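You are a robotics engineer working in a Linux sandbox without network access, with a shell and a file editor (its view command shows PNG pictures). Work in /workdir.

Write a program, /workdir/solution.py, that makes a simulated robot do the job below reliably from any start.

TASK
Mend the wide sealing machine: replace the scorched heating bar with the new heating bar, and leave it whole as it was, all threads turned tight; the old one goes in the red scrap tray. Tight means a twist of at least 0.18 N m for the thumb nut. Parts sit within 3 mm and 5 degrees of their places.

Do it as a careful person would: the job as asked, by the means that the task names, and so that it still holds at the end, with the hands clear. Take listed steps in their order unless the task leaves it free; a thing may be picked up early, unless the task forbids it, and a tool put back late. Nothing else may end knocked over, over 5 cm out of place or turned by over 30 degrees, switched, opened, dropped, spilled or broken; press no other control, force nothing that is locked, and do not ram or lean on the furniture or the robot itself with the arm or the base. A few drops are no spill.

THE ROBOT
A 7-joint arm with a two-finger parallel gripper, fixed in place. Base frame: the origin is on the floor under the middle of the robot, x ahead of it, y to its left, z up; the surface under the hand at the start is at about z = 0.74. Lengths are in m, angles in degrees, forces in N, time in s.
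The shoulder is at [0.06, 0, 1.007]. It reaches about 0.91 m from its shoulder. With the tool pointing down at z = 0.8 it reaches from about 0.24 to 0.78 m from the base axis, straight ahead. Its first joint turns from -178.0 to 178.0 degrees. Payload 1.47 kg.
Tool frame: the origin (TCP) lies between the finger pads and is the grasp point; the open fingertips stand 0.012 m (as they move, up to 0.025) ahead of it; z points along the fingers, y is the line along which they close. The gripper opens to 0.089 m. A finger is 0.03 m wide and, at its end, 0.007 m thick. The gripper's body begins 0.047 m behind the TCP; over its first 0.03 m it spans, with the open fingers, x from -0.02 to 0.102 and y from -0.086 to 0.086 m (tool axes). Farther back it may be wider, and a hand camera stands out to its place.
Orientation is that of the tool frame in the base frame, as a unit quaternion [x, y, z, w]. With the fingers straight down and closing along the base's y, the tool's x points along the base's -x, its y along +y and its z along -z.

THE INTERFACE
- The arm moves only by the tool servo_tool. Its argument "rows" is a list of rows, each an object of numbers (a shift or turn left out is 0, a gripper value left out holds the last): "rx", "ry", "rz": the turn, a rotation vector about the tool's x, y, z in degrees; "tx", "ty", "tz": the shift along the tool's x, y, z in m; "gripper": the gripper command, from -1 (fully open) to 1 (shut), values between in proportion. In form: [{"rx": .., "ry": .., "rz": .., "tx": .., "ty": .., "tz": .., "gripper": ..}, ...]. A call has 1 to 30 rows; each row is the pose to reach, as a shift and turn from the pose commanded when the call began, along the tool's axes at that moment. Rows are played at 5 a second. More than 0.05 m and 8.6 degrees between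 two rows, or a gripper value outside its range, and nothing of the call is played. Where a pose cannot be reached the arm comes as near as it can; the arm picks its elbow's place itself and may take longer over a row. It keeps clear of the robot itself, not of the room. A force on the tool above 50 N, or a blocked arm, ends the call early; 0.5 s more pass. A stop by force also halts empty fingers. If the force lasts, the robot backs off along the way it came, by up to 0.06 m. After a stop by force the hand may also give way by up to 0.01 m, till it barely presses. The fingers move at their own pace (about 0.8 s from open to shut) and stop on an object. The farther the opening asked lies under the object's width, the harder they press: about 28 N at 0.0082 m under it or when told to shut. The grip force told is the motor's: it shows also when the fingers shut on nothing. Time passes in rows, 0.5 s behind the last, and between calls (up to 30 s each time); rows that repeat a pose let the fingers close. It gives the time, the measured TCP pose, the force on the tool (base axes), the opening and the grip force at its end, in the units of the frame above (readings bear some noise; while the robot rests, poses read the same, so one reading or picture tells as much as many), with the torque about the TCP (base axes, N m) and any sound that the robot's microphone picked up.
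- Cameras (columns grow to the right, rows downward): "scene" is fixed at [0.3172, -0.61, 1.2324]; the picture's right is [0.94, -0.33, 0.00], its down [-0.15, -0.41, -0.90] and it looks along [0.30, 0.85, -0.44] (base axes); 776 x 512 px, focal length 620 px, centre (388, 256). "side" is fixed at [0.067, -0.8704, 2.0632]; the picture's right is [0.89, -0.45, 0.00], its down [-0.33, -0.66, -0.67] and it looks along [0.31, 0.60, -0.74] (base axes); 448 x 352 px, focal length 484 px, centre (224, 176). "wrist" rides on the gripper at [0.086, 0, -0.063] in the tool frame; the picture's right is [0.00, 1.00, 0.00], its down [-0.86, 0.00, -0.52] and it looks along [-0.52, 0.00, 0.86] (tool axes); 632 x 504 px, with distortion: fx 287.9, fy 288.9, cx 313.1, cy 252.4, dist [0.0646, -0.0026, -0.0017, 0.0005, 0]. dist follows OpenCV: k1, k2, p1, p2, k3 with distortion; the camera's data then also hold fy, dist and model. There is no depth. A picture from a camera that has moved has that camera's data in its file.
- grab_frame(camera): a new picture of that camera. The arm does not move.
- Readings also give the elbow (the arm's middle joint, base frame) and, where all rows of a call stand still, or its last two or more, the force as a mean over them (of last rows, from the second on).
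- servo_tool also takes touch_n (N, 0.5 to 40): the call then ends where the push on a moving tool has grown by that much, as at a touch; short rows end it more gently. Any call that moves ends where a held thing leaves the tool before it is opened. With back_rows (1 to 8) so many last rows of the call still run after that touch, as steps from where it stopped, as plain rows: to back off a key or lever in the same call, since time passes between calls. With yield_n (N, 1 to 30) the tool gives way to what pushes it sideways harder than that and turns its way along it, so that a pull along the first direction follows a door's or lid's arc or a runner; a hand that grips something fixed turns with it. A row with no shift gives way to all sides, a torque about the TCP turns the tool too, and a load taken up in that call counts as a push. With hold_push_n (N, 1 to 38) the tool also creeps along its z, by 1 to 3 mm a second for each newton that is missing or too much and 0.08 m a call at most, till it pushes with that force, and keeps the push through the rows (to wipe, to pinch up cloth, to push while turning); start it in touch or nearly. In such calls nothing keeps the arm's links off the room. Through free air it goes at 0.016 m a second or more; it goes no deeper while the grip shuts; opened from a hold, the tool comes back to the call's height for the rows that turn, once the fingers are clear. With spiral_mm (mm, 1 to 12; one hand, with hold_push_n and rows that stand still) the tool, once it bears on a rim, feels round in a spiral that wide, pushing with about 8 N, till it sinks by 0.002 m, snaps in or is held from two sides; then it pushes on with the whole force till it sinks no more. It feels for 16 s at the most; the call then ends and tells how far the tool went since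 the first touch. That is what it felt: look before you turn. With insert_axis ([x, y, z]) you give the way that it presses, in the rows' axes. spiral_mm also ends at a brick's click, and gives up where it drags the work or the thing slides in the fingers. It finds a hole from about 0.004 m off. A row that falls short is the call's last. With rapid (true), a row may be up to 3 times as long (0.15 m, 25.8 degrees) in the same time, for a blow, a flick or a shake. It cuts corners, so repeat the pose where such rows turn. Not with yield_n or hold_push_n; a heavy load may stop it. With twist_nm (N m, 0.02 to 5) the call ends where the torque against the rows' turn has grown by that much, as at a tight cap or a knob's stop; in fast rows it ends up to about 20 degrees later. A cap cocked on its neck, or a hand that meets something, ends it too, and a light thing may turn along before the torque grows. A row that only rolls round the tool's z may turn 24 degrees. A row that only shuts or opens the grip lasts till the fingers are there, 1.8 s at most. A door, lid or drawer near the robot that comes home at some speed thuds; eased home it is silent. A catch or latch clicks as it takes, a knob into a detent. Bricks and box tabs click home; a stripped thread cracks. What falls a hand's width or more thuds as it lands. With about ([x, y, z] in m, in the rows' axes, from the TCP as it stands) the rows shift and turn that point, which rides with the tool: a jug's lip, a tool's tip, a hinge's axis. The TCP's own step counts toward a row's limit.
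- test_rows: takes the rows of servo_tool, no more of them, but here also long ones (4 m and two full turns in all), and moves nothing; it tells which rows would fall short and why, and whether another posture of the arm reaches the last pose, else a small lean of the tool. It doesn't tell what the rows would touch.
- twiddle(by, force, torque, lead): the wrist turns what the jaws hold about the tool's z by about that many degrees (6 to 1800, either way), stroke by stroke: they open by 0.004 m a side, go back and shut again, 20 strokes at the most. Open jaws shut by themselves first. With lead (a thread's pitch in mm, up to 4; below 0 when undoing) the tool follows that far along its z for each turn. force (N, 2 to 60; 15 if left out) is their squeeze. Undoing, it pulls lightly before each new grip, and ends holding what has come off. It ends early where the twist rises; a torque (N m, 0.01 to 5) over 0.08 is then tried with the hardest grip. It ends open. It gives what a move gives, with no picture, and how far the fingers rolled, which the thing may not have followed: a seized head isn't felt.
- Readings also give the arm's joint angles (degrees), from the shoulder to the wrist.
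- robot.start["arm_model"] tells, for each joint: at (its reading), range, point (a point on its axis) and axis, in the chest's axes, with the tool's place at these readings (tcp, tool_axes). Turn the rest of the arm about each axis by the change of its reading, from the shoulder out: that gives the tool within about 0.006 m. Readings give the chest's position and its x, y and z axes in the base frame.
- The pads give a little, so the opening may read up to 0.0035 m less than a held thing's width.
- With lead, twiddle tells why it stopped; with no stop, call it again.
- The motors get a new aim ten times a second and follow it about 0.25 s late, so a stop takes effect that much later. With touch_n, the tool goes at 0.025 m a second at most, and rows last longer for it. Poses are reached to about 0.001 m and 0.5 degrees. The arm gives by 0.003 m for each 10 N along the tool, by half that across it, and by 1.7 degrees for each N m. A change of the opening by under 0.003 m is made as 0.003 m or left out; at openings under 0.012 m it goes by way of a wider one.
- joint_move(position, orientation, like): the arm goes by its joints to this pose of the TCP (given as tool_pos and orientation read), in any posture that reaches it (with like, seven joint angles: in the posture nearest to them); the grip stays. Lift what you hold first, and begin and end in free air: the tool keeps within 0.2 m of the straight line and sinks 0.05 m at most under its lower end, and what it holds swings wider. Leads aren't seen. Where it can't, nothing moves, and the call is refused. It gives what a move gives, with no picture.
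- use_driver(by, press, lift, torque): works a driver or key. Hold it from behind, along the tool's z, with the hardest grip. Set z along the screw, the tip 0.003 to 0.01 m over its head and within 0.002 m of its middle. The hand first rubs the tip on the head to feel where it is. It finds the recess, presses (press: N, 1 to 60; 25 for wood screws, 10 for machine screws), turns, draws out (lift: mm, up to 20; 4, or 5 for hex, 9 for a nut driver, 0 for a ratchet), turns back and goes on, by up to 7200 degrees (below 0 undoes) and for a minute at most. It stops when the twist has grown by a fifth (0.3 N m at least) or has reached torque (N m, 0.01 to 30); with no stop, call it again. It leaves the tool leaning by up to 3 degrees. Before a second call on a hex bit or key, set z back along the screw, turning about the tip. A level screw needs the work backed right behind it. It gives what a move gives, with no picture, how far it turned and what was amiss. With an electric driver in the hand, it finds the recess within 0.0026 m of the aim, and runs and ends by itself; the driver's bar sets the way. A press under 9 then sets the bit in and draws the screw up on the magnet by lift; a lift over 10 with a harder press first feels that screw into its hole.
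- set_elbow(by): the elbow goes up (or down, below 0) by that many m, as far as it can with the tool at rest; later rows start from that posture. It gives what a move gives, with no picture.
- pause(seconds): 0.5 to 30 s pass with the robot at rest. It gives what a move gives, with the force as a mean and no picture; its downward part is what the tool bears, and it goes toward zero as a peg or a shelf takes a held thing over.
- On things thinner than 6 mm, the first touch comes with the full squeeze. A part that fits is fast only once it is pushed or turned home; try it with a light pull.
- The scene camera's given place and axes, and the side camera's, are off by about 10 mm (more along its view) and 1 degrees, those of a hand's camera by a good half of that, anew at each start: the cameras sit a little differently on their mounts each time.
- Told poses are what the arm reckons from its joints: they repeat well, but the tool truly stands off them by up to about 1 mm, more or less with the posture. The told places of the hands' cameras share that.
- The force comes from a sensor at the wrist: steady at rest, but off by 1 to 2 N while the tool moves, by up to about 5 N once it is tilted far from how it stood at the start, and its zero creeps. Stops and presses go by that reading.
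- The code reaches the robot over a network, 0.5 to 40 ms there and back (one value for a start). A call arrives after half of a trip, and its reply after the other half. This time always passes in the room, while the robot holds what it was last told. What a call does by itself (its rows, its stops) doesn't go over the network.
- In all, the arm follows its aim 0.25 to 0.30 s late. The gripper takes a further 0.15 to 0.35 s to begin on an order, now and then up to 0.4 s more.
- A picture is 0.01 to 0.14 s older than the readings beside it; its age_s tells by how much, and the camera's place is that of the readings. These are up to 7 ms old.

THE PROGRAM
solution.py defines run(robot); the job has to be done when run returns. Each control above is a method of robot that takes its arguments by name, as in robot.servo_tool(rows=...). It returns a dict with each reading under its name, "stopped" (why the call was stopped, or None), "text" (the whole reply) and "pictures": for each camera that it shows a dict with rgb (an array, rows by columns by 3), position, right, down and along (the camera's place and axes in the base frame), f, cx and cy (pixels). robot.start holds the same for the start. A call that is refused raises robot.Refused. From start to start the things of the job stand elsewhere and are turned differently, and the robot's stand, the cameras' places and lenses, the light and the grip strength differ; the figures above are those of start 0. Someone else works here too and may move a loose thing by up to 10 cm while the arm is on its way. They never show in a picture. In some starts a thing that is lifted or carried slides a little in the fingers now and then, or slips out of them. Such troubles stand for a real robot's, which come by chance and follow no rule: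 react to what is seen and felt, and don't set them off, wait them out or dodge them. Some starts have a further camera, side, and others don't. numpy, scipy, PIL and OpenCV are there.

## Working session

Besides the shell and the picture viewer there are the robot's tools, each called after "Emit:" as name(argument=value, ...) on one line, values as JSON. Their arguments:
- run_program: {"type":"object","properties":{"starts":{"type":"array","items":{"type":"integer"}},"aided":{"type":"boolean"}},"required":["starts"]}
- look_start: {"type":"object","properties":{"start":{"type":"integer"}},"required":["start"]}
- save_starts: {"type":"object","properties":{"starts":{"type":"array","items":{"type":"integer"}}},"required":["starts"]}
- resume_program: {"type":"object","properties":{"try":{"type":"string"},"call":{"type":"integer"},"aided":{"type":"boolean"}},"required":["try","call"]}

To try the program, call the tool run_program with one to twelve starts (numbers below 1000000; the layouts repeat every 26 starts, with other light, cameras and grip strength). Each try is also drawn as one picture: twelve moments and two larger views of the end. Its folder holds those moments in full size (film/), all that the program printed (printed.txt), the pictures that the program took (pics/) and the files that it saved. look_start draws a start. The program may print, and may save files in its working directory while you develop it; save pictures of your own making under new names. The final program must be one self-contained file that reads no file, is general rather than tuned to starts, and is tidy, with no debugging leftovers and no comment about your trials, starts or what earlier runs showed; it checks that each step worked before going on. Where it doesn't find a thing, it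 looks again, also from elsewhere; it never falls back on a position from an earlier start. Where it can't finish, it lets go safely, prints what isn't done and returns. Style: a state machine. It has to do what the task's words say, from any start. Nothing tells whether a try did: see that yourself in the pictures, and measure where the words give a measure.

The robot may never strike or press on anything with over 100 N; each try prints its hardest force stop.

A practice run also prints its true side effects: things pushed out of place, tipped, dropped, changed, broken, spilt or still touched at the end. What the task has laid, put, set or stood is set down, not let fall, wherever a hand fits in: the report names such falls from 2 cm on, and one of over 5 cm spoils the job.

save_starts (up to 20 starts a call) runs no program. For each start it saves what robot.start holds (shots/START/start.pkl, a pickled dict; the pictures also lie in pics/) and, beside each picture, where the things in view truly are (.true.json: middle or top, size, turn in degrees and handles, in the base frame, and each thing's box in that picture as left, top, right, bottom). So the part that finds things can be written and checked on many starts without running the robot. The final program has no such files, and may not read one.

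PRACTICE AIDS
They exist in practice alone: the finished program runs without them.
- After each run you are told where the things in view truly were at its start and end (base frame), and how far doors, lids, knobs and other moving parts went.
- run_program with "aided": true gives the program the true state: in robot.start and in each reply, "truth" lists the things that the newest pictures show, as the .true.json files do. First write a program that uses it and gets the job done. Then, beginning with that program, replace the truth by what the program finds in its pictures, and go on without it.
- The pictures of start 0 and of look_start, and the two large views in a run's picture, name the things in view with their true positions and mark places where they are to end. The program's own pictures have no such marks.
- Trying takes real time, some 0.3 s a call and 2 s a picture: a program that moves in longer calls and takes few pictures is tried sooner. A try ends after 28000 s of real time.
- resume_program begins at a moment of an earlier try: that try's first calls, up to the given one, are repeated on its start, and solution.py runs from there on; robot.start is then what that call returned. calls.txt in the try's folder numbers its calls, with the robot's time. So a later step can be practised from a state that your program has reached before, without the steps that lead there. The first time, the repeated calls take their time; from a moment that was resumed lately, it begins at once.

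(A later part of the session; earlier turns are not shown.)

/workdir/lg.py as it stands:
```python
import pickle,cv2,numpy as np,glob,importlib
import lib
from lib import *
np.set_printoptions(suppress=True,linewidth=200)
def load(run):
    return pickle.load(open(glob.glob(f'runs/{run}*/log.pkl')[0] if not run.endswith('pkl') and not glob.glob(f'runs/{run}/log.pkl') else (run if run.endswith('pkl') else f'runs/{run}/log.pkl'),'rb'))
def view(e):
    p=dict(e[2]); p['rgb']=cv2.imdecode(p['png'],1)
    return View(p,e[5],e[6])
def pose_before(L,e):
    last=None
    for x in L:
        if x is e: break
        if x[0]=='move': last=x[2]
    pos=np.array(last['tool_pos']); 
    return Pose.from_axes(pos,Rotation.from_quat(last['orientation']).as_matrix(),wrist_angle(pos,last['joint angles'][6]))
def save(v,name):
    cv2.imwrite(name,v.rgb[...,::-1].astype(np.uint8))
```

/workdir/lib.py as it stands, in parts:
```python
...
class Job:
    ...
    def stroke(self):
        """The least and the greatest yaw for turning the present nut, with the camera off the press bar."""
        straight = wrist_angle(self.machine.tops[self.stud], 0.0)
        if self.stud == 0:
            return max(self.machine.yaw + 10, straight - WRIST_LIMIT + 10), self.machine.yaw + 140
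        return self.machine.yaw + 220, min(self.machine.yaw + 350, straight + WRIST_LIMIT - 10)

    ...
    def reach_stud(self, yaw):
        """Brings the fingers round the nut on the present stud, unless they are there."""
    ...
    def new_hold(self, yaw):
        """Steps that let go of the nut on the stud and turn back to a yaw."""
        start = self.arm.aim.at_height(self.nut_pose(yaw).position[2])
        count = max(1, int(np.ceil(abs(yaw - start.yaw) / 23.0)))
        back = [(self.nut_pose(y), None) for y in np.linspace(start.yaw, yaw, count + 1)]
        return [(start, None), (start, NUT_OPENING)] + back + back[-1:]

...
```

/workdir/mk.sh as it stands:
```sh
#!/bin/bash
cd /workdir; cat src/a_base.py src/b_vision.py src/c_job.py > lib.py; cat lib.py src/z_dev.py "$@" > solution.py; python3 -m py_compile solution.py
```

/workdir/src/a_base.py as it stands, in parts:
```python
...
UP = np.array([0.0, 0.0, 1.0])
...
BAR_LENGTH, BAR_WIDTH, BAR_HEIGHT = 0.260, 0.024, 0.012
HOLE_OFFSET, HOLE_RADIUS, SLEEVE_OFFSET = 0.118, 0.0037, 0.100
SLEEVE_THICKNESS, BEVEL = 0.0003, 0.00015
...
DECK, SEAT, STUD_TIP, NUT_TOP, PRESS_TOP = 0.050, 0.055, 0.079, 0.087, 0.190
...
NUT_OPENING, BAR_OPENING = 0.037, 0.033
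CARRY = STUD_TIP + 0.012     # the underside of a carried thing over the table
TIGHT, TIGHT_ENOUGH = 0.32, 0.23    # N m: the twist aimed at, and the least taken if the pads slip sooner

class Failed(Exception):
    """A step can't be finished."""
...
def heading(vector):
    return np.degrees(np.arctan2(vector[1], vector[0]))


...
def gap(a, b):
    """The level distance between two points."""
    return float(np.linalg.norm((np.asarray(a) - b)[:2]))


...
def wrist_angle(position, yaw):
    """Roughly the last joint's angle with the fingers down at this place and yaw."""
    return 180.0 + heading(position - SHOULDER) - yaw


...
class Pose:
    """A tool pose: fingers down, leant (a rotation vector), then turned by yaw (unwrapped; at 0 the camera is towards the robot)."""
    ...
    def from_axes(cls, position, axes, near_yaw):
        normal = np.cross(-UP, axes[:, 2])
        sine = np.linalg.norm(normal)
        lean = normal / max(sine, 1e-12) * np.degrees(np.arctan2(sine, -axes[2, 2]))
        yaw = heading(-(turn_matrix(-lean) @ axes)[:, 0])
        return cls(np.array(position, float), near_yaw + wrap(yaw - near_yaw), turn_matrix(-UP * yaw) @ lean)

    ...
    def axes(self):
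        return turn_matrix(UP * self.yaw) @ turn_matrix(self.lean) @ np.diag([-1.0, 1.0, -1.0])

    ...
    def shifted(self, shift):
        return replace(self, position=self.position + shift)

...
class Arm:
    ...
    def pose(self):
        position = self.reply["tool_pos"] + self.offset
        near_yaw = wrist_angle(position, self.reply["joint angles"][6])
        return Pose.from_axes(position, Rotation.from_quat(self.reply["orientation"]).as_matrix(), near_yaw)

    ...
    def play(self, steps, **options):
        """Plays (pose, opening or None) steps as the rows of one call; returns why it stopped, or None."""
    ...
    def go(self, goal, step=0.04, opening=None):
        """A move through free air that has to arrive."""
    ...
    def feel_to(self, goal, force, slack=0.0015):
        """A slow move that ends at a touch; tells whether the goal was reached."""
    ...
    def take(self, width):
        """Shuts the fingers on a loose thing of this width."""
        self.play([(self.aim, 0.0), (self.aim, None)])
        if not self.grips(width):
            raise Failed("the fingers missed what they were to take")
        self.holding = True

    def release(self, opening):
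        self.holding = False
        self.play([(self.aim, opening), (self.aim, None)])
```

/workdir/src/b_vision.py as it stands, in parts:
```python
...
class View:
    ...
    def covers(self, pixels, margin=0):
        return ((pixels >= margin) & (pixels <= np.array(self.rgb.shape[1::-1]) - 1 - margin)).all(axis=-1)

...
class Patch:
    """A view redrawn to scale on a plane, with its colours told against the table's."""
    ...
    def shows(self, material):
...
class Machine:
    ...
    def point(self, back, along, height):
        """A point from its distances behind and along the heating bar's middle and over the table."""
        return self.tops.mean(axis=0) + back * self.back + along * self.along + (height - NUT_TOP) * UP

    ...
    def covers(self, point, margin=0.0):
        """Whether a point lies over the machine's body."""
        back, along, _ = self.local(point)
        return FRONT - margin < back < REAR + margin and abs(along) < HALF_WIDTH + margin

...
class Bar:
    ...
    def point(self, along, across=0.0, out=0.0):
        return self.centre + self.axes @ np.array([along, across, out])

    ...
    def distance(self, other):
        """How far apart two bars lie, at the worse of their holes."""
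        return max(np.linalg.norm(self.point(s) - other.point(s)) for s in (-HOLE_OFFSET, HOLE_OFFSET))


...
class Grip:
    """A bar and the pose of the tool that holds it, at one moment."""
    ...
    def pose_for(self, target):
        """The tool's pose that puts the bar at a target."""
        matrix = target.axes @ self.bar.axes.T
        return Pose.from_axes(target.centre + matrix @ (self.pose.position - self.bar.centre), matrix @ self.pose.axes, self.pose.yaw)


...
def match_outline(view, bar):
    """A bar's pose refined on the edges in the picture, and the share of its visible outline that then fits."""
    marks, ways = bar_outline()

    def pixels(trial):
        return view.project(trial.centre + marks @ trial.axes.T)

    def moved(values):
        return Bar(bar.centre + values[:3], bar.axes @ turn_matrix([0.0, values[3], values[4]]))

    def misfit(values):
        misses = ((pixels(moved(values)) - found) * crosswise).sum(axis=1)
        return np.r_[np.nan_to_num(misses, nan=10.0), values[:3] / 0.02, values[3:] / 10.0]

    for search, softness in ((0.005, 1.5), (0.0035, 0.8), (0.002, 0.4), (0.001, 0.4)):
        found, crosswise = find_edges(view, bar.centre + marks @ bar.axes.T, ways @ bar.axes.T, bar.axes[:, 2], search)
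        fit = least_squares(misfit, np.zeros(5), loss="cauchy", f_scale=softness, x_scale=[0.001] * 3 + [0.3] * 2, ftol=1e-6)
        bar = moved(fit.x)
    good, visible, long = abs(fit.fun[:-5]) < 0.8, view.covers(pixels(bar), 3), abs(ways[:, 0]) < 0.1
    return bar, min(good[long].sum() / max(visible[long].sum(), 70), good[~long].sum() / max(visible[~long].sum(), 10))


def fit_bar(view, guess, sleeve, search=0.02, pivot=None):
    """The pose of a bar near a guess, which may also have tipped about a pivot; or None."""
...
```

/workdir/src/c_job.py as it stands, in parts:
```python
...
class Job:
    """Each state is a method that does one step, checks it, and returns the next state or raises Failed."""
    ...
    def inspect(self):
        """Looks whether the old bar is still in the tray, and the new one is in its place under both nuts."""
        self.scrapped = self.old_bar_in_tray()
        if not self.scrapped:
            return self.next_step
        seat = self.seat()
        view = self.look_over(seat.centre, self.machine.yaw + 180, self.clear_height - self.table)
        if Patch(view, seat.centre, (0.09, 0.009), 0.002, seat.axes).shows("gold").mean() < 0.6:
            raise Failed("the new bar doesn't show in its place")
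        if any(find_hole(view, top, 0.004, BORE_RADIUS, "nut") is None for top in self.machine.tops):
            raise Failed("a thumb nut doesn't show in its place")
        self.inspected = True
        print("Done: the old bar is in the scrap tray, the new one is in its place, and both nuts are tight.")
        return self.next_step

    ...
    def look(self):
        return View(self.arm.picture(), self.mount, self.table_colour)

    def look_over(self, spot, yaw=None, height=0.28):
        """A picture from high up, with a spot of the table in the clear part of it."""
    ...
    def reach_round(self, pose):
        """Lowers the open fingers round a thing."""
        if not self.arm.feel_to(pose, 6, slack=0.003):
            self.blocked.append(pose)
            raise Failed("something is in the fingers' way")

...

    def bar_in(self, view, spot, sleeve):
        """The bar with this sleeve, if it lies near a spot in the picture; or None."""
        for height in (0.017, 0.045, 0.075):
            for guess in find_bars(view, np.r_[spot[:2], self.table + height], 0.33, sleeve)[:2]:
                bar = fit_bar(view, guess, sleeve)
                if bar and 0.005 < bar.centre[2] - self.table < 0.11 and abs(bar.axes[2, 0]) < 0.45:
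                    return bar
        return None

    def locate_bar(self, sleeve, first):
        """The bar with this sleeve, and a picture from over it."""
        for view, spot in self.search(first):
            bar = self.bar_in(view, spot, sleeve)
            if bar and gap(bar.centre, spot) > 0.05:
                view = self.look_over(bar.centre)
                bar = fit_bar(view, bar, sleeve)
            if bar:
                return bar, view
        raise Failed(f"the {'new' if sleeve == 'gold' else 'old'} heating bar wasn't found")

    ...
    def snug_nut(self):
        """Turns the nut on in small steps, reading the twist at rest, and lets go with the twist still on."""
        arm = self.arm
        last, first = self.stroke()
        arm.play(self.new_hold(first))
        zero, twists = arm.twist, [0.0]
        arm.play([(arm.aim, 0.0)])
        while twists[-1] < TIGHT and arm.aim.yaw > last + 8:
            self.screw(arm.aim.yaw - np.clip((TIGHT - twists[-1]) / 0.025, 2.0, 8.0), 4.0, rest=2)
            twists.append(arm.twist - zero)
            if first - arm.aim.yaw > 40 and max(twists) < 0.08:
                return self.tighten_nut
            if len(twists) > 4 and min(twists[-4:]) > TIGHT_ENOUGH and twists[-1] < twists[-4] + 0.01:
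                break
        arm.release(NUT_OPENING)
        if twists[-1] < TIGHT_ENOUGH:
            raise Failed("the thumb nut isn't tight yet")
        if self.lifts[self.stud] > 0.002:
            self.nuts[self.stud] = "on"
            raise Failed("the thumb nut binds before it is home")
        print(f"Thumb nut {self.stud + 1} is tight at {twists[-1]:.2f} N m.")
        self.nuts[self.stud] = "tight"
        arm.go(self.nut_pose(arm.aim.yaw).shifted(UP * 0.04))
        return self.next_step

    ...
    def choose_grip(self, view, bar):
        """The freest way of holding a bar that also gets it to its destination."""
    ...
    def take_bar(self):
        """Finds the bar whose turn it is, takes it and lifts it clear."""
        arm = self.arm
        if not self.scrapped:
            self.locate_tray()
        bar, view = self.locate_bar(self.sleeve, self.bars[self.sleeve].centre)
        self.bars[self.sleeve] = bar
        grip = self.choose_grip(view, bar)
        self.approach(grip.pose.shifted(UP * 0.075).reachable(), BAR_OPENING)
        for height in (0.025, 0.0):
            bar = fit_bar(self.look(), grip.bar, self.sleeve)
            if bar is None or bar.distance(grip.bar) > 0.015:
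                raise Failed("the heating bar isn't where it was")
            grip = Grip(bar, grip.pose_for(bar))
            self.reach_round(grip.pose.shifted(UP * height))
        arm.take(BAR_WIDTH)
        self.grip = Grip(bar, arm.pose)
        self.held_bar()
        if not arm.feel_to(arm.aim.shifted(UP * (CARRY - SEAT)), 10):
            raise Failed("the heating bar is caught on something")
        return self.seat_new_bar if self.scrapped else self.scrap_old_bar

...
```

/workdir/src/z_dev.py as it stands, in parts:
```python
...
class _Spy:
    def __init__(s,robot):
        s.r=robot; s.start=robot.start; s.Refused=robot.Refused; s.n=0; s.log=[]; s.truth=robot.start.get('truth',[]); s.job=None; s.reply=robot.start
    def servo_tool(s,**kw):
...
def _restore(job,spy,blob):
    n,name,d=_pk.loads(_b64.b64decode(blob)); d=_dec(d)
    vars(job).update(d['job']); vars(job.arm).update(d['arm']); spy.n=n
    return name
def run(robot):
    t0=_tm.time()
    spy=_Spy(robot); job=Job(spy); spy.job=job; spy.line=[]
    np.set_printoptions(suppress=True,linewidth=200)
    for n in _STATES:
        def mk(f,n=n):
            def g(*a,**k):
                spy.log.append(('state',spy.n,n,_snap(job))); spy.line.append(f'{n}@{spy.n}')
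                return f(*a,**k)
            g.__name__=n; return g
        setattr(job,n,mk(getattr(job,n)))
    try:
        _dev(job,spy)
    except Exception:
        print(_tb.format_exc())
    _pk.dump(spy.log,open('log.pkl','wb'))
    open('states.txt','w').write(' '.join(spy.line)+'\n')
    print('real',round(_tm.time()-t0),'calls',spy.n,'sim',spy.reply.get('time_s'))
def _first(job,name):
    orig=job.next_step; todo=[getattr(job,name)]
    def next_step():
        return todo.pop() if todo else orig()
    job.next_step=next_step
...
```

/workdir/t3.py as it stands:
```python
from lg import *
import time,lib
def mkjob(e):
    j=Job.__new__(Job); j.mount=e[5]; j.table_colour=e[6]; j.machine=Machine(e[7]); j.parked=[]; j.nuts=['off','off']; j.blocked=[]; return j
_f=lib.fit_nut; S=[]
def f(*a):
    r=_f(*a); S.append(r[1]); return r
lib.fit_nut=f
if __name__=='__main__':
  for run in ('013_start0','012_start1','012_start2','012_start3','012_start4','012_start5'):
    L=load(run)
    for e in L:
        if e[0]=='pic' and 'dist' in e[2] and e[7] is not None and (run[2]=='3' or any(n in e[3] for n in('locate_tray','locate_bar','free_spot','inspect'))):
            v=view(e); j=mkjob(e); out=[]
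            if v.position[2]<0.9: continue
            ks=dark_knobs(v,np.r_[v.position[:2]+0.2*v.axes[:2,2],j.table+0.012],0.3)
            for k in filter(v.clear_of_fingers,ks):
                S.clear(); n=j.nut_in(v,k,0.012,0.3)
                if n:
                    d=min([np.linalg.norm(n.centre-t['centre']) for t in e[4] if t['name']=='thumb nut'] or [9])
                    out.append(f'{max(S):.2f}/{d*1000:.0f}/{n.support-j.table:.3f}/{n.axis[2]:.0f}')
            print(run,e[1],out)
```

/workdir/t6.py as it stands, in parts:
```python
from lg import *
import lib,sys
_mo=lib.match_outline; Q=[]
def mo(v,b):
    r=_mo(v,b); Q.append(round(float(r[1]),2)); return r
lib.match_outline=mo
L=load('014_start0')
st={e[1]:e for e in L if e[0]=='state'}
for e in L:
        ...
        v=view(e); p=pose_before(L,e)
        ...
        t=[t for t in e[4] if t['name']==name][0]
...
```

View /workdir/v/m.png

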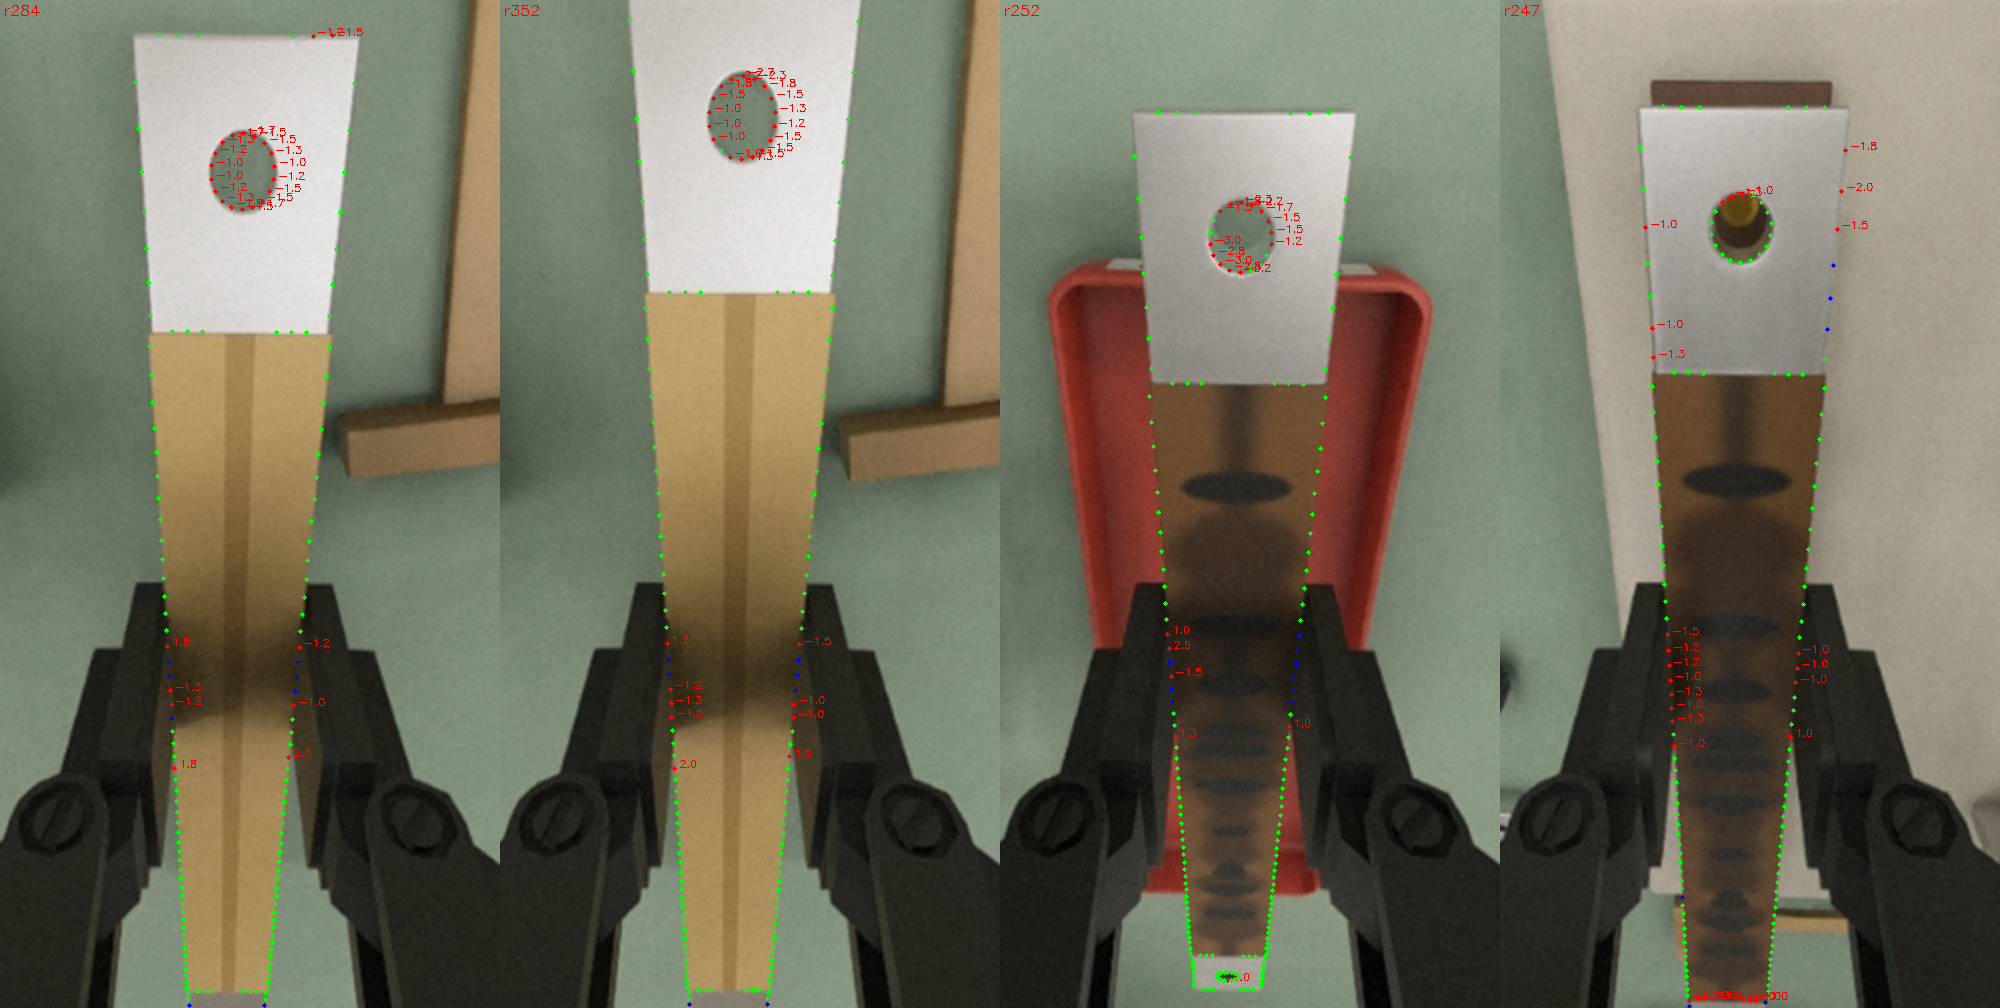

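```bash
cd /workdir && python3 - <<'EOF'
a=open('src/a_base.py').read()
a=a.replace("0.118, 0.0037, 0.100","0.118, 0.00385, 0.100")
open('src/a_base.py','w').write(a)
v=open('src/b_vision.py').read()
v=v.replace('''    good, visible, long = abs(fit.fun[:-5]) < 0.8, view.covers(pixels(bar), 3), abs(ways[:, 0]) < 0.1
''','''    ranges = np.linalg.norm(bar.centre + marks @ bar.axes.T - view.position, axis=1)
    good = abs(fit.fun[:-5]) < np.maximum(0.8, 0.00045 * view.focal[0] / ranges)
    visible, long = view.covers(pixels(bar), 3), abs(ways[:, 0]) < 0.1
''')
open('src/b_vision.py','w').write(v)
s=open('src/c_job.py').read()
s=s.replace('''        """The bar with this sleeve, if it lies near a spot in the picture; or None."""
''','''        """The bar with this sleeve, if it lies near a spot in the picture; or None."""
        seat = self.seat()
        ends = [Patch(view, seat.point(s), (0.003, 0.008), 0.001, seat.axes).shows("silver").mean() for s in (-0.107, 0.107)]
        if sleeve == "scorched" and self.shows_on_seat(view, sleeve) and min(ends) > 0.4:
            return seat
''')
s=s.replace('''    def bar_in(self, view, spot, sleeve):''','''    def shows_on_seat(self, view, sleeve):
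        seat = self.seat()
        return Patch(view, seat.centre, (0.09, 0.009), 0.002, seat.axes).shows(sleeve).mean() > 0.5

    def bar_in(self, view, spot, sleeve):''')
s=s.replace('''        seat = self.seat()
        view = self.look_over(seat.centre, self.machine.yaw + 180, self.clear_height - self.table)
        if Patch(view, seat.centre, (0.09, 0.009), 0.002, seat.axes).shows("gold").mean() < 0.6:
''','''        view = self.look_over(self.seat().centre, self.machine.yaw + 180, self.clear_height - self.table)
        if not self.shows_on_seat(view, "gold"):
''')
s=s.replace('''                view = self.look_over(bar.centre)
                bar = fit_bar(view, bar, sleeve)
''','''                view = self.look_over(bar.centre)
                bar = self.bar_in(view, bar.centre, sleeve)
''')
old=s[s.index("        for height in (0.025, 0.0):\n            bar = fit_bar"):s.index("        if not arm.feel_to(arm.aim.shifted(UP * (CARRY - SEAT)), 10):")]
new='''        for height in (0.025, 0.0):
            if bar.distance(self.seat()) > 0.0:
                bar = fit_bar(self.look(), grip.bar, self.sleeve)
                if bar is None or bar.distance(grip.bar) > 0.015:
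                    raise Failed("the heating bar isn't where it was")
                grip = Grip(bar, grip.pose_for(bar))
            self.reach_round(grip.pose.shifted(UP * height))
        arm.take(BAR_WIDTH)
        self.grip = Grip(grip.bar, arm.pose)
'''
s=s.replace(old,new)
s=s.replace('''        grip = self.choose_grip(view, bar)
''','''        loose, grip = bar.distance(self.seat()) > 1e-6, self.choose_grip(view, bar)
''').replace("if bar.distance(self.seat()) > 0.0:","if loose:")
open('src/c_job.py','w').write(s)
EOF
./mk.sh; python3 t6.py | cut -c1-150; cat > t8.py <<'EOF'
from t3 import *
for run in ('014_start0','014_start4','014_start5','014_start6'):
    L=load(run); k=0
    for e in L:
        if e[0]=='pic' and 'locate_bar' in e[3] and e[1]>100 and k<1 or (e[0]=='pic' and e[1]==260 and run[-1]=='0'):
            k+=1; v=view(e); j=mkjob(e); seat=j.seat()
            print(run,e[1],[Patch(v, seat.point(s), (0.003, 0.008), 0.001, seat.axes).shows("silver").mean() for s in (-0.107, 0.107)],Patch(v, seat.centre, (0.09, 0.009), 0.002, seat.axes).shows('scorched').mean())
            t0=time.time(); b=j.bar_in(v,v.position+0.1*v.axes[:,2],'scorched'); print(b.centre,heading(b.axes[:,0]),b.axes[2,0],time.time()-t0)
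EOF
python3 t8.py; cat > rs.py <<'EOF'
# rs.py RUN CALL[:state] ... : builds a dev solution that restores the job's state at those moments
import sys,pickle,base64,os
from lg import load
blobs={}
for spec in sys.argv[1:]:
    run,n,*name=spec.split(':'); L=load(run)
    e=[e for e in L if e[0]=='state' and e[1]==int(n) and (not name or e[2]==name[0])][-1]
    r=e[3]['arm']['reply']; key=(round(float(r['time_s']),1),tuple(round(float(x),3) for x in r['tool_pos']))
    blobs[key]=base64.b64encode(pickle.dumps((e[1],e[2],e[3]))).decode(); print(run,e[1],e[2],key)
open('/tmp/rs_extra.py','w').write(f'''
_BLOBS={blobs!r}
_HOOK=lambda job,spy:None
def _dev(job,spy):
    r=spy.start
    key=min(_BLOBS,key=lambda k:abs(k[0]-r.get('time_s',k[0]))*0.01+np.linalg.norm(np.array(k[1])-r.get('tool_pos',k[1])))
    _first(job,_restore(job,spy,_BLOBS[key])); _HOOK(job,spy)
    job.run()
''')
os.system('./mk.sh /tmp/rs_extra.py '+os.environ.get('EXTRA',''))
EOF
cat > /tmp/x.py <<'EOF'
EOF
python3 - <<'EOF'
s=open('/workdir/src/z_dev.py').read()
s=s.replace("    job=Job(spy)","    job=Job(spy)")
s=s.replace("s.r=robot; s.start=robot.start;","s.r=robot; s.start=robot.start if 'tool_pos' in robot.start else robot.pause(seconds=0.5);")
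open('/workdir/src/z_dev.py','w').write(s)
EOF
head -5 runs/014_start4/calls.txt; sed -n 148,156p runs/014_start4/calls.txt; cut -c1-200 runs/014_start[45]/states.txt
```

```text
245 ['held_bar', 'take_bar'] [0.5305 0.1203 0.8223] [-0.1  0.6  5.2] -2.9 [0.73, 0.72]
247 ['held_bar', 'carry_bar'] [0.5306 0.1202 0.8581] [ 0.5  1.2 -1.3] 0.1 [0.9]
252 ['scrap_old_bar', 'g'] [0.4984 0.3499 0.859 ] [ 0.5  1.3 -0.1] 3.6 [0.85]
265 ['take_bar', 'g'] [ 0.594  -0.1149  0.8442] [ 0.3  0.3 -0.2] -0.4 [1.0]
267 ['take_bar', 'g'] [ 0.5942 -0.1159  0.7953] None None [0.0, 0.2, 0.0, 0.07, 0.0, 0.22, 0.0, 0.13, 0.1, 0.1, 0.17, 0.0, 0.1, 0.23, 0.2, 0.07, 0.1, 
277 ['take_bar', 'g'] [ 0.4806 -0.1346  0.8418] [-0.1  0.7 -0.6] -0.0 [0.8]
279 ['take_bar', 'g'] [ 0.4811 -0.1357  0.7918] [-0.1  0.6 -0.5] -0.0 [0.82]
282 ['held_bar', 'take_bar'] [ 0.4807 -0.1362  0.767 ] [-0.1  0.5 -0.3] -0.0 [0.92]
284 ['held_bar', 'carry_bar'] [ 0.4807 -0.1359  0.803 ] [-0.3  0.6 -0.6] -0.1 [0.9]
295 ['take_bar', 'g'] [ 0.4809 -0.1358  0.8411] [ 0.5  0.4 -0.5] -0.1 [0.73, 0.73]
297 ['take_bar', 'g'] [ 0.481  -0.1359  0.7926] [ 0.5  0.5 -0.8] -0.1 [0.85]
300 ['held_bar', 'take_bar'] [ 0.4812 -0.1359  0.767 ] [-0.3  0.5 -0.7] -0.0 [0.92]
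302 ['held_bar', 'carry_bar'] [ 0.4808 -0.1356  0.8029] [ 0.5  0.6 -0.9] -0.1 [0.92]
313 ['take_bar', 'g'] [ 0.483  -0.1352  0.8411] [ 0.1  0.4 -0.7] -0.1 [0.78]
315 ['take_bar', 'g'] [ 0.4835 -0.1358  0.7911] [ 0.1  0.3 -1. ] -0.0 [0.87]
318 ['held_bar', 'take_bar'] [ 0.4836 -0.1361  0.7661] [-0.   0.5 -0.2] -0.1 [0.92]
320 ['held_bar', 'carry_bar'] [ 0.4828 -0.1358  0.8026] [ 0.2  0.6 -0.3] -0.1 [0.9]
331 ['take_bar', 'g'] [ 0.4845 -0.1363  0.8419] [ 0.1  0.5 -0.7] -0.2 [0.78]
333 ['take_bar', 'g'] [ 0.4844 -0.1366  0.7921] [-0.   0.6 -0.6] -0.1 [0.87]
336 ['held_bar', 'take_bar'] [ 0.4836 -0.1369  0.7667] [-0.4  0.4 -0.6] -0.0 [0.93]
345 ['take_bar', 'g'] [ 0.4824 -0.1351  0.8412] [-0.   1.1 -0.4] -0.0 [0.83]
347 ['take_bar', 'g'] [ 0.4812 -0.1355  0.792 ] [-0.2  1.2 -0.9] -0.1 [0.8]
350 ['held_bar', 'take_bar'] [ 0.4815 -0.1361  0.7666] [-0.1  0.9 -0.5] -0.1 [0.91]
352 ['held_bar', 'carry_bar'] [ 0.4814 -0.1356  0.8026] [ 0.5  0.4 -0.7] -0.5 [0.9]
363 ['take_bar', 'g'] [ 0.4825 -0.1356  0.8408] [ 0.1  0.5 -0.5] -0.1 [0.78]
365 ['take_bar', 'g'] [ 0.4826 -0.1365  0.7918] [ 0.3  0.6 -0.6] -0.1 [0.82]
368 ['held_bar', 'take_bar'] [ 0.4827 -0.1368  0.767 ] [-0.1  0.2 -0.6] -0.1 [0.9]
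('move', 371) [-0.00169086  0.0005557   0.0001075  -0.21145646  0.12760775 -0.4162325 ]
014_start0 155 [np.float32(1.0), np.float32(1.0)] 0.971917
[0.53008007 0.08128002 0.80683085] 90.16412685022497 0.0 0.0006887912750244141
014_start0 260 [np.float32(0.0), np.float32(0.0)] 1.0
[0.58966658 0.35343816 0.75497976] 1.1426322287389126 0.005878724664285427 0.36658763885498047
014_start4 155 [np.float32(1.0), np.float32(1.0)] 1.0
[ 0.63062157 -0.01987611  0.8065523 ] 90.1600622990884 0.0 0.0007050037384033203
014_start5 159 [np.float32(1.0), np.float32(1.0)] 0.991453
[0.63029116 0.18030625 0.80661288] 90.02662647721337 0.0 0.0006959438323974609
014_start6 156 [np.float32(1.0), np.float32(1.0)] 0.996337
[0.52958169 0.08007944 0.806665  ] 89.97141424360917 0.0 0.0006518363952636719
1 1.1 s servo_tool
2 4.3 s servo_tool
3 4.3 s grab_frame
4 9.8 s servo_tool
5 9.8 s grab_frame
148 307.4 s servo_tool
149 308.6 s servo_tool
150 308.6 s grab_frame
151 312.0 s servo_tool
152 315.1 s servo_tool
153 315.1 s grab_frame
154 318.2 s servo_tool
155 318.2 s grab_frame
156 322.2 s servo_tool
find_machine@0 calibrate@5 survey@34 undo_nut@41 park_nut@80 find_nut@92 undo_nut@95 park_nut@135 find_nut@147 take_bar@150 recover@157 take_bar@159 recover@166 take_bar@168 recover@175 take_bar@177 r
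find_machine@0 calibrate@4 survey@33 undo_nut@40 park_nut@84 find_nut@96 undo_nut@99 park_nut@139 find_nut@151 take_bar@154 recover@161 take_bar@163 recover@170 take_bar@172 recover@179 take_bar@181 r
```

```bash
cd /workdir && ./mk.sh
```

```text
(no output)
```

Emit:
run_program(starts=[0,4,5,6], aided=true)

```text
start 0: the program ran to its end; ended at 728 s after 356 calls; force stops 0; side effects: none; picture: runs/015_start0/film.png
truly, at the start (base frame, m): new heating bar middle [0.53, -0.106, 0.746], turned -8.0 degrees; thumb nut middle [0.53, 0.198, 0.817], turned -90.0 degrees; thumb nut middle [0.53, -0.038, 0.817], turned -90.0 degrees; scorched heating bar middle [0.53, 0.08, 0.801], turned -90.0 degrees; scrap tray top [0.59, 0.35, 0.744], turned -90.0 degrees; press bar middle [0.649, 0.08, 0.908], turned to 100.0 degrees (shut 0.0, open 100.0); red scrap tray middle [0.59, 0.35, 0.754], turned -90.0 degrees
truly, at the end (base frame, m): new heating bar middle [0.531, 0.081, 0.801], turned -90.0 degrees; thumb nut middle [0.53, 0.198, 0.817], turned -51.0 degrees; thumb nut middle [0.53, -0.038, 0.817], turned -3.0 degrees; scorched heating bar middle [0.591, 0.352, 0.75], turned 2.0 degrees; scrap tray top [0.59, 0.35, 0.744], turned -90.0 degrees; press bar middle [0.649, 0.08, 0.908], turned to 100.0 degrees (shut 0.0, open 100.0); leaflet middle [0.861, 0.031, 0.873], turned -86.0 degrees; red scrap tray middle [0.59, 0.35, 0.754], turned -90.0 degrees; bar rest middle [0.58, -0.195, 0.746], turned 0.0 degrees
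truly, parts that move: press bar turns from 0 (shut) to 100 (open) degrees: 100 at the start, 100 to 100 on the way, 100 at the end
   !! 184 376.4 [0.5898, -0.115, 0.8065] 0.0 stopped in row 11: the held thing left the tool; the commanded pose is 
take_bar: the held thing has left the fingers
   !! 185 377.0 [0.5896, -0.1146, 0.8224] 0.0 stopped in row 2: the held thing left the tool; the commanded pose is  
Thumb nut 1 is tight at 0.34 N m.
start_nut: the nut has slid in the fingers
Thumb nut 2 is tight at 0.32 N m.
Done: the old bar is in the scrap tray, the new one is in its place, and both nuts are tight.
real 804 calls 356 sim 727.6

start 4: the program ran to its end; ended at 667 s after 324 calls; force stops 0; side effects: none; picture: runs/015_start4/film.png
truly, at the start (base frame, m): new heating bar middle [0.675, -0.254, 0.753], turned -21.0 degrees; thumb nut middle [0.63, 0.098, 0.817], turned -90.0 degrees; thumb nut middle [0.63, -0.138, 0.817], turned -90.0 degrees; scorched heating bar middle [0.63, -0.02, 0.801], turned -90.0 degrees; scrap tray top [0.69, 0.25, 0.744], turned -90.0 degrees; soy cracker pack middle [0.579, -0.453, 0.767], turned -16.0 degrees; soy cracker pack middle [0.579, -0.534, 0.767], turned -53.0 degrees; shrimp cracker pack middle [0.66, -0.453, 0.767], turned 95.0 degrees; bar rest middle [0.68, -0.295, 0.746], turned 0.0 degrees; seaweed cracker pack middle [0.66, -0.534, 0.767], turned 58.0 degrees; seaweed cracker pack middle [0.579, -0.615, 0.767], turned -90.0 degrees; soy cracker pack middle [0.741, -0.453, 0.767], turned -154.0 degrees
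truly, at the end (base frame, m): new heating bar middle [0.629, -0.02, 0.801], turned -90.0 degrees; thumb nut middle [0.63, 0.098, 0.817], turned -77.0 degrees; thumb nut middle [0.63, -0.138, 0.817], turned -51.0 degrees; scorched heating bar middle [0.69, 0.251, 0.75], turned 1.0 degrees; scrap tray top [0.69, 0.25, 0.744], turned -90.0 degrees; press bar middle [0.749, -0.02, 0.908], turned to 100.0 degrees (shut 0.0, open 100.0); leaflet middle [0.975, 0.011, 0.873], turned -91.0 degrees; red scrap tray middle [0.69, 0.25, 0.754], turned -90.0 degrees; bar rest middle [0.68, -0.294, 0.746], turned 0.0 degrees
truly, parts that move: press bar turns from 0 (shut) to 100 (open) degrees: 100 at the start, 100 to 100 on the way, 100 at the end
Thumb nut 1 is tight at 0.38 N m.
Thumb nut 2 is tight at 0.41 N m.
Done: the old bar is in the scrap tray, the new one is in its place, and both nuts are tight.
real 729 calls 324 sim 667.3

start 5: the program ran to its end; ended at 693 s after 340 calls; force stops 0; side effects: none; picture: runs/015_start5/film.png
truly, at the start (base frame, m): new heating bar middle [0.671, -0.014, 0.746], turned -6.0 degrees; thumb nut middle [0.63, 0.298, 0.817], turned -90.0 degrees; thumb nut middle [0.63, 0.062, 0.817], turned -90.0 degrees; scorched heating bar middle [0.63, 0.18, 0.801], turned -90.0 degrees; scrap tray top [0.69, 0.45, 0.744], turned -90.0 degrees
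truly, at the end (base frame, m): new heating bar middle [0.631, 0.179, 0.801], turned -90.0 degrees; thumb nut middle [0.63, 0.298, 0.817], turned -72.0 degrees; thumb nut middle [0.63, 0.062, 0.817], turned -78.0 degrees; scorched heating bar middle [0.69, 0.452, 0.75], turned 0.0 degrees; scrap tray top [0.69, 0.45, 0.744], turned -90.0 degrees; press bar middle [0.749, 0.18, 0.908], turned to 100.0 degrees (shut 0.0, open 100.0); leaflet middle [0.968, 0.273, 0.873], turned -89.0 degrees; red scrap tray middle [0.69, 0.45, 0.754], turned -90.0 degrees; bar rest middle [0.68, -0.095, 0.746], turned 0.0 degrees
truly, parts that move: press bar turns from 0 (shut) to 100 (open) degrees: 100 at the start, 100 to 100 on the way, 100 at the end
Thumb nut 1 is tight at 0.33 N m.
Thumb nut 2 is tight at 0.40 N m.
Done: the old bar is in the scrap tray, the new one is in its place, and both nuts are tight.
real 748 calls 340 sim 692.9

start 6: the program ran to its end; ended at 679 s after 322 calls; force stops 0; side effects: none; picture: runs/015_start6/film.png
truly, at the start (base frame, m): new heating bar middle [0.61, -0.149, 0.75], turned -133.0 degrees; thumb nut middle [0.53, 0.198, 0.817], turned -90.0 degrees; thumb nut middle [0.53, -0.038, 0.817], turned -90.0 degrees; scorched heating bar middle [0.53, 0.08, 0.801], turned -90.0 degrees; scrap tray top [0.59, 0.35, 0.744], turned -90.0 degrees; press bar middle [0.649, 0.08, 0.908], turned to 100.0 degrees (shut 0.0, open 100.0); bar rest middle [0.579, -0.194, 0.746], turned 0.0 degrees; soy cracker pack middle [0.479, -0.353, 0.767], turned -16.0 degrees
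truly, at the end (base frame, m): new heating bar middle [0.53, 0.08, 0.801], turned -90.0 degrees; thumb nut middle [0.53, 0.198, 0.817], turned -77.0 degrees; thumb nut middle [0.53, -0.038, 0.817], turned -123.0 degrees; scorched heating bar middle [0.591, 0.352, 0.75], turned 1.0 degrees; scrap tray top [0.59, 0.35, 0.744], turned -90.0 degrees; press bar middle [0.649, 0.08, 0.908], turned to 100.0 degrees (shut 0.0, open 100.0); leaflet middle [0.863, 0.019, 0.873], turned -90.0 degrees; red scrap tray middle [0.59, 0.35, 0.754], turned -90.0 degrees; bar rest middle [0.579, -0.194, 0.746], turned 0.0 degrees
truly, parts that move: press bar turns from 0 (shut) to 100 (open) degrees: 100 at the start, 100 to 100 on the way, 100 at the end
Thumb nut 1 is tight at 0.40 N m.
Thumb nut 2 is tight at 0.39 N m.
Done: the old bar is in the scrap tray, the new one is in its place, and both nuts are tight.
real 760 calls 322 sim 678.7
```

```bash
cd /workdir && cat > snug.py <<'EOF'
import sys
from lg import *
for run in sys.argv[1:]:
    L=load(run); on=False; out=[]; prev=None
    for e in L:
        if e[0]=='state':
            if on: print(run,'lift %.1f'%(1000*lift),' '.join(out),'->',e[2],'lift %.1f'%(1000*e[3]['job']['lifts'][stud]))
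            on=e[2]=='snug_nut'; out=[]
            if on: stud=e[3]['job']['stud']; lift=e[3]['job']['lifts'][stud]
        elif on and e[0]=='move':
            r=e[2]; pos=np.array(r['tool_pos']); p=Pose.from_axes(pos,Rotation.from_quat(r['orientation']).as_matrix(),wrist_angle(pos,r['joint angles'][6]))
            out.append(f"{p.yaw:.0f}:{r['ft_torque'][2]:.2f}"+('o' if r['grip_width']>0.03 else ''))
EOF
python3 snug.py 015_start0 015_start4 015_start5 015_start6; cat runs/015_start0/states.txt
```

```text
015_start0 lift 0.1 141:-0.01o 140:0.09 133:0.15 126:0.23 123:0.21 119:0.13 112:0.10 104:0.29 102:0.33 102:0.00o 102:-0.01o -> take_nut lift 0.0
015_start0 lift -0.3 350:-0.01o 350:-0.02 342:0.10 334:0.24 331:0.18 326:0.31 326:0.00o 326:0.00o -> inspect lift -0.3
015_start4 lift -0.7 140:-0.01o 140:0.00 132:0.13 125:0.21 121:0.18 116:0.30 114:0.37 114:0.00o 114:0.00o -> take_nut lift -0.8
015_start4 lift 0.3 351:-0.01o 351:-0.04 343:0.06 335:0.14 329:0.30 326:0.23 323:0.26 321:0.20 317:0.19 312:0.06 304:-0.05 296:0.30 294:0.40 294:0.00o 294:-0.01o -> inspect lift 0.1
015_start5 lift 0.3 140:-0.02o 140:-0.01 132:0.16 127:0.22 124:0.17 119:0.29 117:0.31 117:-0.01o 116:-0.01o -> take_nut lift 0.2
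015_start5 lift -0.5 350:-0.02o 350:-0.02 343:0.04 335:0.24 332:0.25 331:0.38 330:-0.02o 330:-0.02o -> inspect lift -0.5
015_start6 lift -0.3 141:-0.01o 141:-0.03 133:0.04 125:0.04 117:0.18 112:0.11 104:0.22 101:0.29 99:0.39 98:-0.01o 98:-0.01o -> take_nut lift -0.4
015_start6 lift -0.5 351:-0.01o 351:0.07 343:0.18 338:0.27 336:0.16 330:0.21 326:0.38 325:-0.02o 325:-0.02o -> inspect lift -0.5
find_machine@0 calibrate@3 survey@32 undo_nut@39 park_nut@80 find_nut@92 undo_nut@95 park_nut@135 find_nut@147 take_bar@150 scrap_old_bar@160 take_bar@174 recover@184 take_bar@186 seat_new_bar@197 lower_new_bar@208 take_nut@212 start_nut@219 tighten_nut@228 snug_nut@262 take_nut@273 start_nut@280 park_nut@284 find_nut@295 take_nut@298 start_nut@303 tighten_nut@311 snug_nut@343 inspect@351
```

View /workdir/runs/015_start5/film.png

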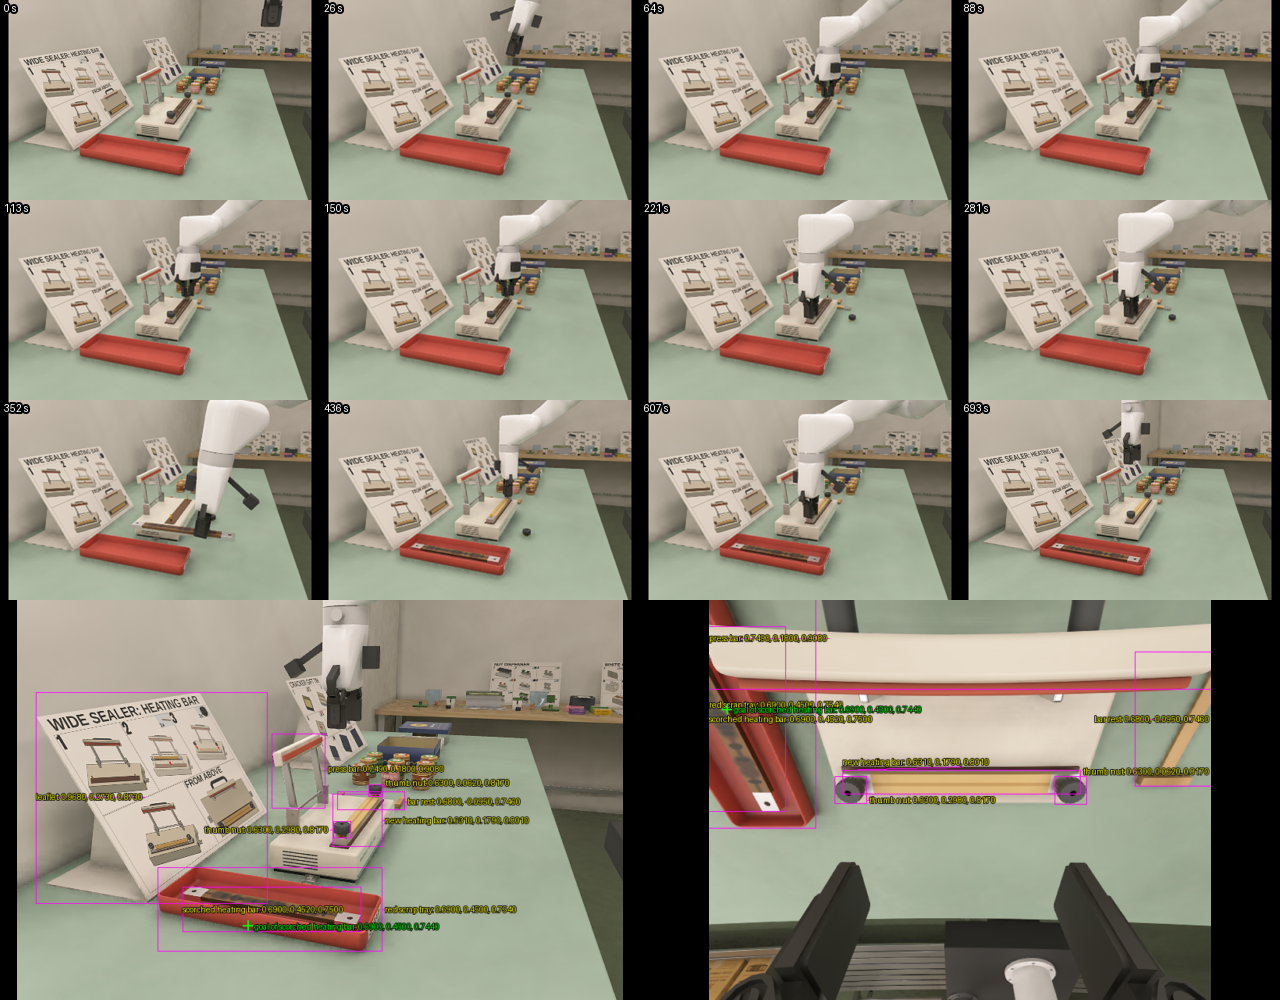

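```bash
cd /workdir && cat runs/015_start4/states.txt; cat > /tmp/e7.py <<'EOF'

def _HOOK(job,spy):
    arm=job.arm
    def nyaw():
        job.look()
        t=[t for t in spy.truth if t['name']=='thumb nut' and gap(np.array(t['centre']),job.machine.tops[job.stud])<0.01]
        return t[0]['yaw'] if t else None
    sc=job.screw
    def screw(*a,**k):
        r=sc(*a,**k); print(f'{arm.pose.yaw:.1f}:{arm.twist:.2f}:{nyaw()}',end='  '); return r
    job.screw=screw
    def test():
        for stud in (1,0):
            job.stud=stud
            first,last=job.stroke(); job.reach_stud(first+20)
            arm.play(job.new_hold(first+20)); print('\nLOOSEN',stud,arm.twist,nyaw())
            arm.play([(arm.aim,0.0)])
            for i in range(16): job.screw(arm.aim.yaw+3,4.0,rest=2)
            arm.release(NUT_OPENING); arm.go(arm.aim.shifted(UP*0.04))
        return None
    test.__name__='test'
    job.inspect=test
EOF
N=$(tr ' ' '\n' < runs/015_start4/states.txt | grep snug | tail -1 | cut -d@ -f2); EXTRA=/tmp/e7.py python3 rs.py 015_start4:$N
```

```text
find_machine@0 calibrate@5 survey@33 undo_nut@40 park_nut@79 find_nut@91 undo_nut@94 park_nut@134 find_nut@146 take_bar@149 scrap_old_bar@159 take_bar@173 seat_new_bar@183 lower_new_bar@194 take_nut@199 start_nut@206 tighten_nut@215 snug_nut@247 take_nut@256 start_nut@263 tighten_nut@272 snug_nut@304 inspect@319
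015_start4 304 snug_nut (639.8, (0.63, 0.1, 0.833))
```

Emit:
resume_program(try="015_start4", call=304, aided=true)

```text
start 4: the program ran to its end; ended at 720 s after 95 calls; force stops 0; side effects: none; picture: runs/016_start4/film.png
truly, at the start (base frame, m): new heating bar middle [0.675, -0.254, 0.753], turned -21.0 degrees; thumb nut middle [0.63, 0.098, 0.817], turned -90.0 degrees; thumb nut middle [0.63, -0.138, 0.817], turned -90.0 degrees; scorched heating bar middle [0.63, -0.02, 0.801], turned -90.0 degrees; scrap tray top [0.69, 0.25, 0.744], turned -90.0 degrees; soy cracker pack middle [0.579, -0.453, 0.767], turned -16.0 degrees; soy cracker pack middle [0.579, -0.534, 0.767], turned -53.0 degrees; shrimp cracker pack middle [0.66, -0.453, 0.767], turned 95.0 degrees; bar rest middle [0.68, -0.295, 0.746], turned 0.0 degrees; seaweed cracker pack middle [0.66, -0.534, 0.767], turned 58.0 degrees; seaweed cracker pack middle [0.579, -0.615, 0.767], turned -90.0 degrees; soy cracker pack middle [0.741, -0.453, 0.767], turned -154.0 degrees
truly, at the end (base frame, m): new heating bar middle [0.629, -0.02, 0.801], turned -90.0 degrees; thumb nut middle [0.63, 0.098, 0.817], turned -26.0 degrees; thumb nut middle [0.63, -0.138, 0.817], turned -3.0 degrees; scorched heating bar middle [0.69, 0.251, 0.75], turned 1.0 degrees; scrap tray top [0.69, 0.25, 0.744], turned -90.0 degrees; press bar middle [0.749, -0.02, 0.908], turned to 100.0 degrees (shut 0.0, open 100.0); bar rest middle [0.68, -0.294, 0.746], turned 0.0 degrees; shrimp cracker pack middle [0.66, -0.453, 0.767], turned 95.0 degrees; soy cracker pack middle [0.579, -0.453, 0.767], turned -16.0 degrees; soy cracker pack middle [0.741, -0.453, 0.767], turned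 -154.0 degrees; leaflet middle [0.975, 0.011, 0.873], turned -91.0 degrees; seaweed cracker pack middle [0.66, -0.534, 0.767], turned 58.0 degrees; red scrap tray middle [0.69, 0.25, 0.754], turned -90.0 degrees; soy cracker pack middle [0.579, -0.534, 0.767], turned -53.0 degrees; seaweed cracker pack middle [0.741, -0.534, 0.767], turned 169.0 degrees
truly, parts that move: press bar turns from 0 (shut) to 100 (open) degrees: 100 at the start, 100 to 100 on the way, 100 at the end
343.0:0.21:-58.0  339.4:0.18:-62.0  334.6:0.31:-67.0  Thumb nut 2 is tight at 0.33 N m.

LOOSEN 1 0.0 -67.0
242.8:-0.04:-66.0  245.9:-0.08:-66.0  248.9:-0.12:-64.0  251.9:-0.06:-61.0  254.7:-0.19:-58.0  257.9:-0.06:-55.0  260.9:-0.01:-52.0  264.0:-0.04:-49.0  267.1:-0.04:-46.0  270.1:-0.02:-43.0  273.1:-0.05:-40.0  275.9:-0.02:-37.0  279.3:-0.01:-34.0  282.0:-0.02:-31.0  285.2:-0.02:-28.0  288.0:-0.01:-26.0  
LOOSEN 0 0.0 -51.0
32.8:-0.21:-48.0  35.9:-0.13:-45.0  39.0:-0.11:-43.0  41.9:-0.11:-40.0  45.0:-0.18:-37.0  47.9:-0.12:-34.0  51.2:-0.03:-30.0  54.1:-0.07:-28.0  57.1:-0.06:-25.0  60.0:-0.05:-22.0  63.1:-0.04:-18.0  66.2:-0.05:-15.0  69.0:-0.04:-13.0  72.0:-0.02:-9.0  75.0:-0.04:-6.0  78.1:-0.03:-3.0  real 153 calls 399 sim 719.7
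```

```bash
cd /workdir && python3 - <<'EOF'
s=open('src/c_job.py').read()
old=s[s.index("        zero, twists = arm.twist, [0.0]"):s.index("        if self.lifts[self.stud] > 0.002:")]
new='''        zero, most = arm.twist, 0.0
        arm.play([(arm.aim, 0.0)])
        while most < TIGHT and arm.aim.yaw > last + 8:
            self.screw(arm.aim.yaw - np.clip((TIGHT - arm.twist + zero) / 0.025, 3.0, 8.0), 4.0, rest=2)
            most = max(most, arm.twist - zero)
            if first - arm.aim.yaw > 40 and most < 0.08:
                return self.tighten_nut
        arm.release(NUT_OPENING)
        if most < TIGHT_ENOUGH:
            raise Failed("the thumb nut isn't tight yet")
'''
s=s.replace(old,new).replace("is tight at {twists[-1]:.2f} N m","is tight at {most:.2f} N m")
open('src/c_job.py','w').write(s)
a=open('src/a_base.py').read()
a=a.replace("TIGHT, TIGHT_ENOUGH = 0.32, 0.23","TIGHT, TIGHT_ENOUGH = 0.32, 0.24")
open('src/a_base.py','w').write(a)
EOF
./mk.sh; cp -r src src_v2
```

```text
(no output)
```

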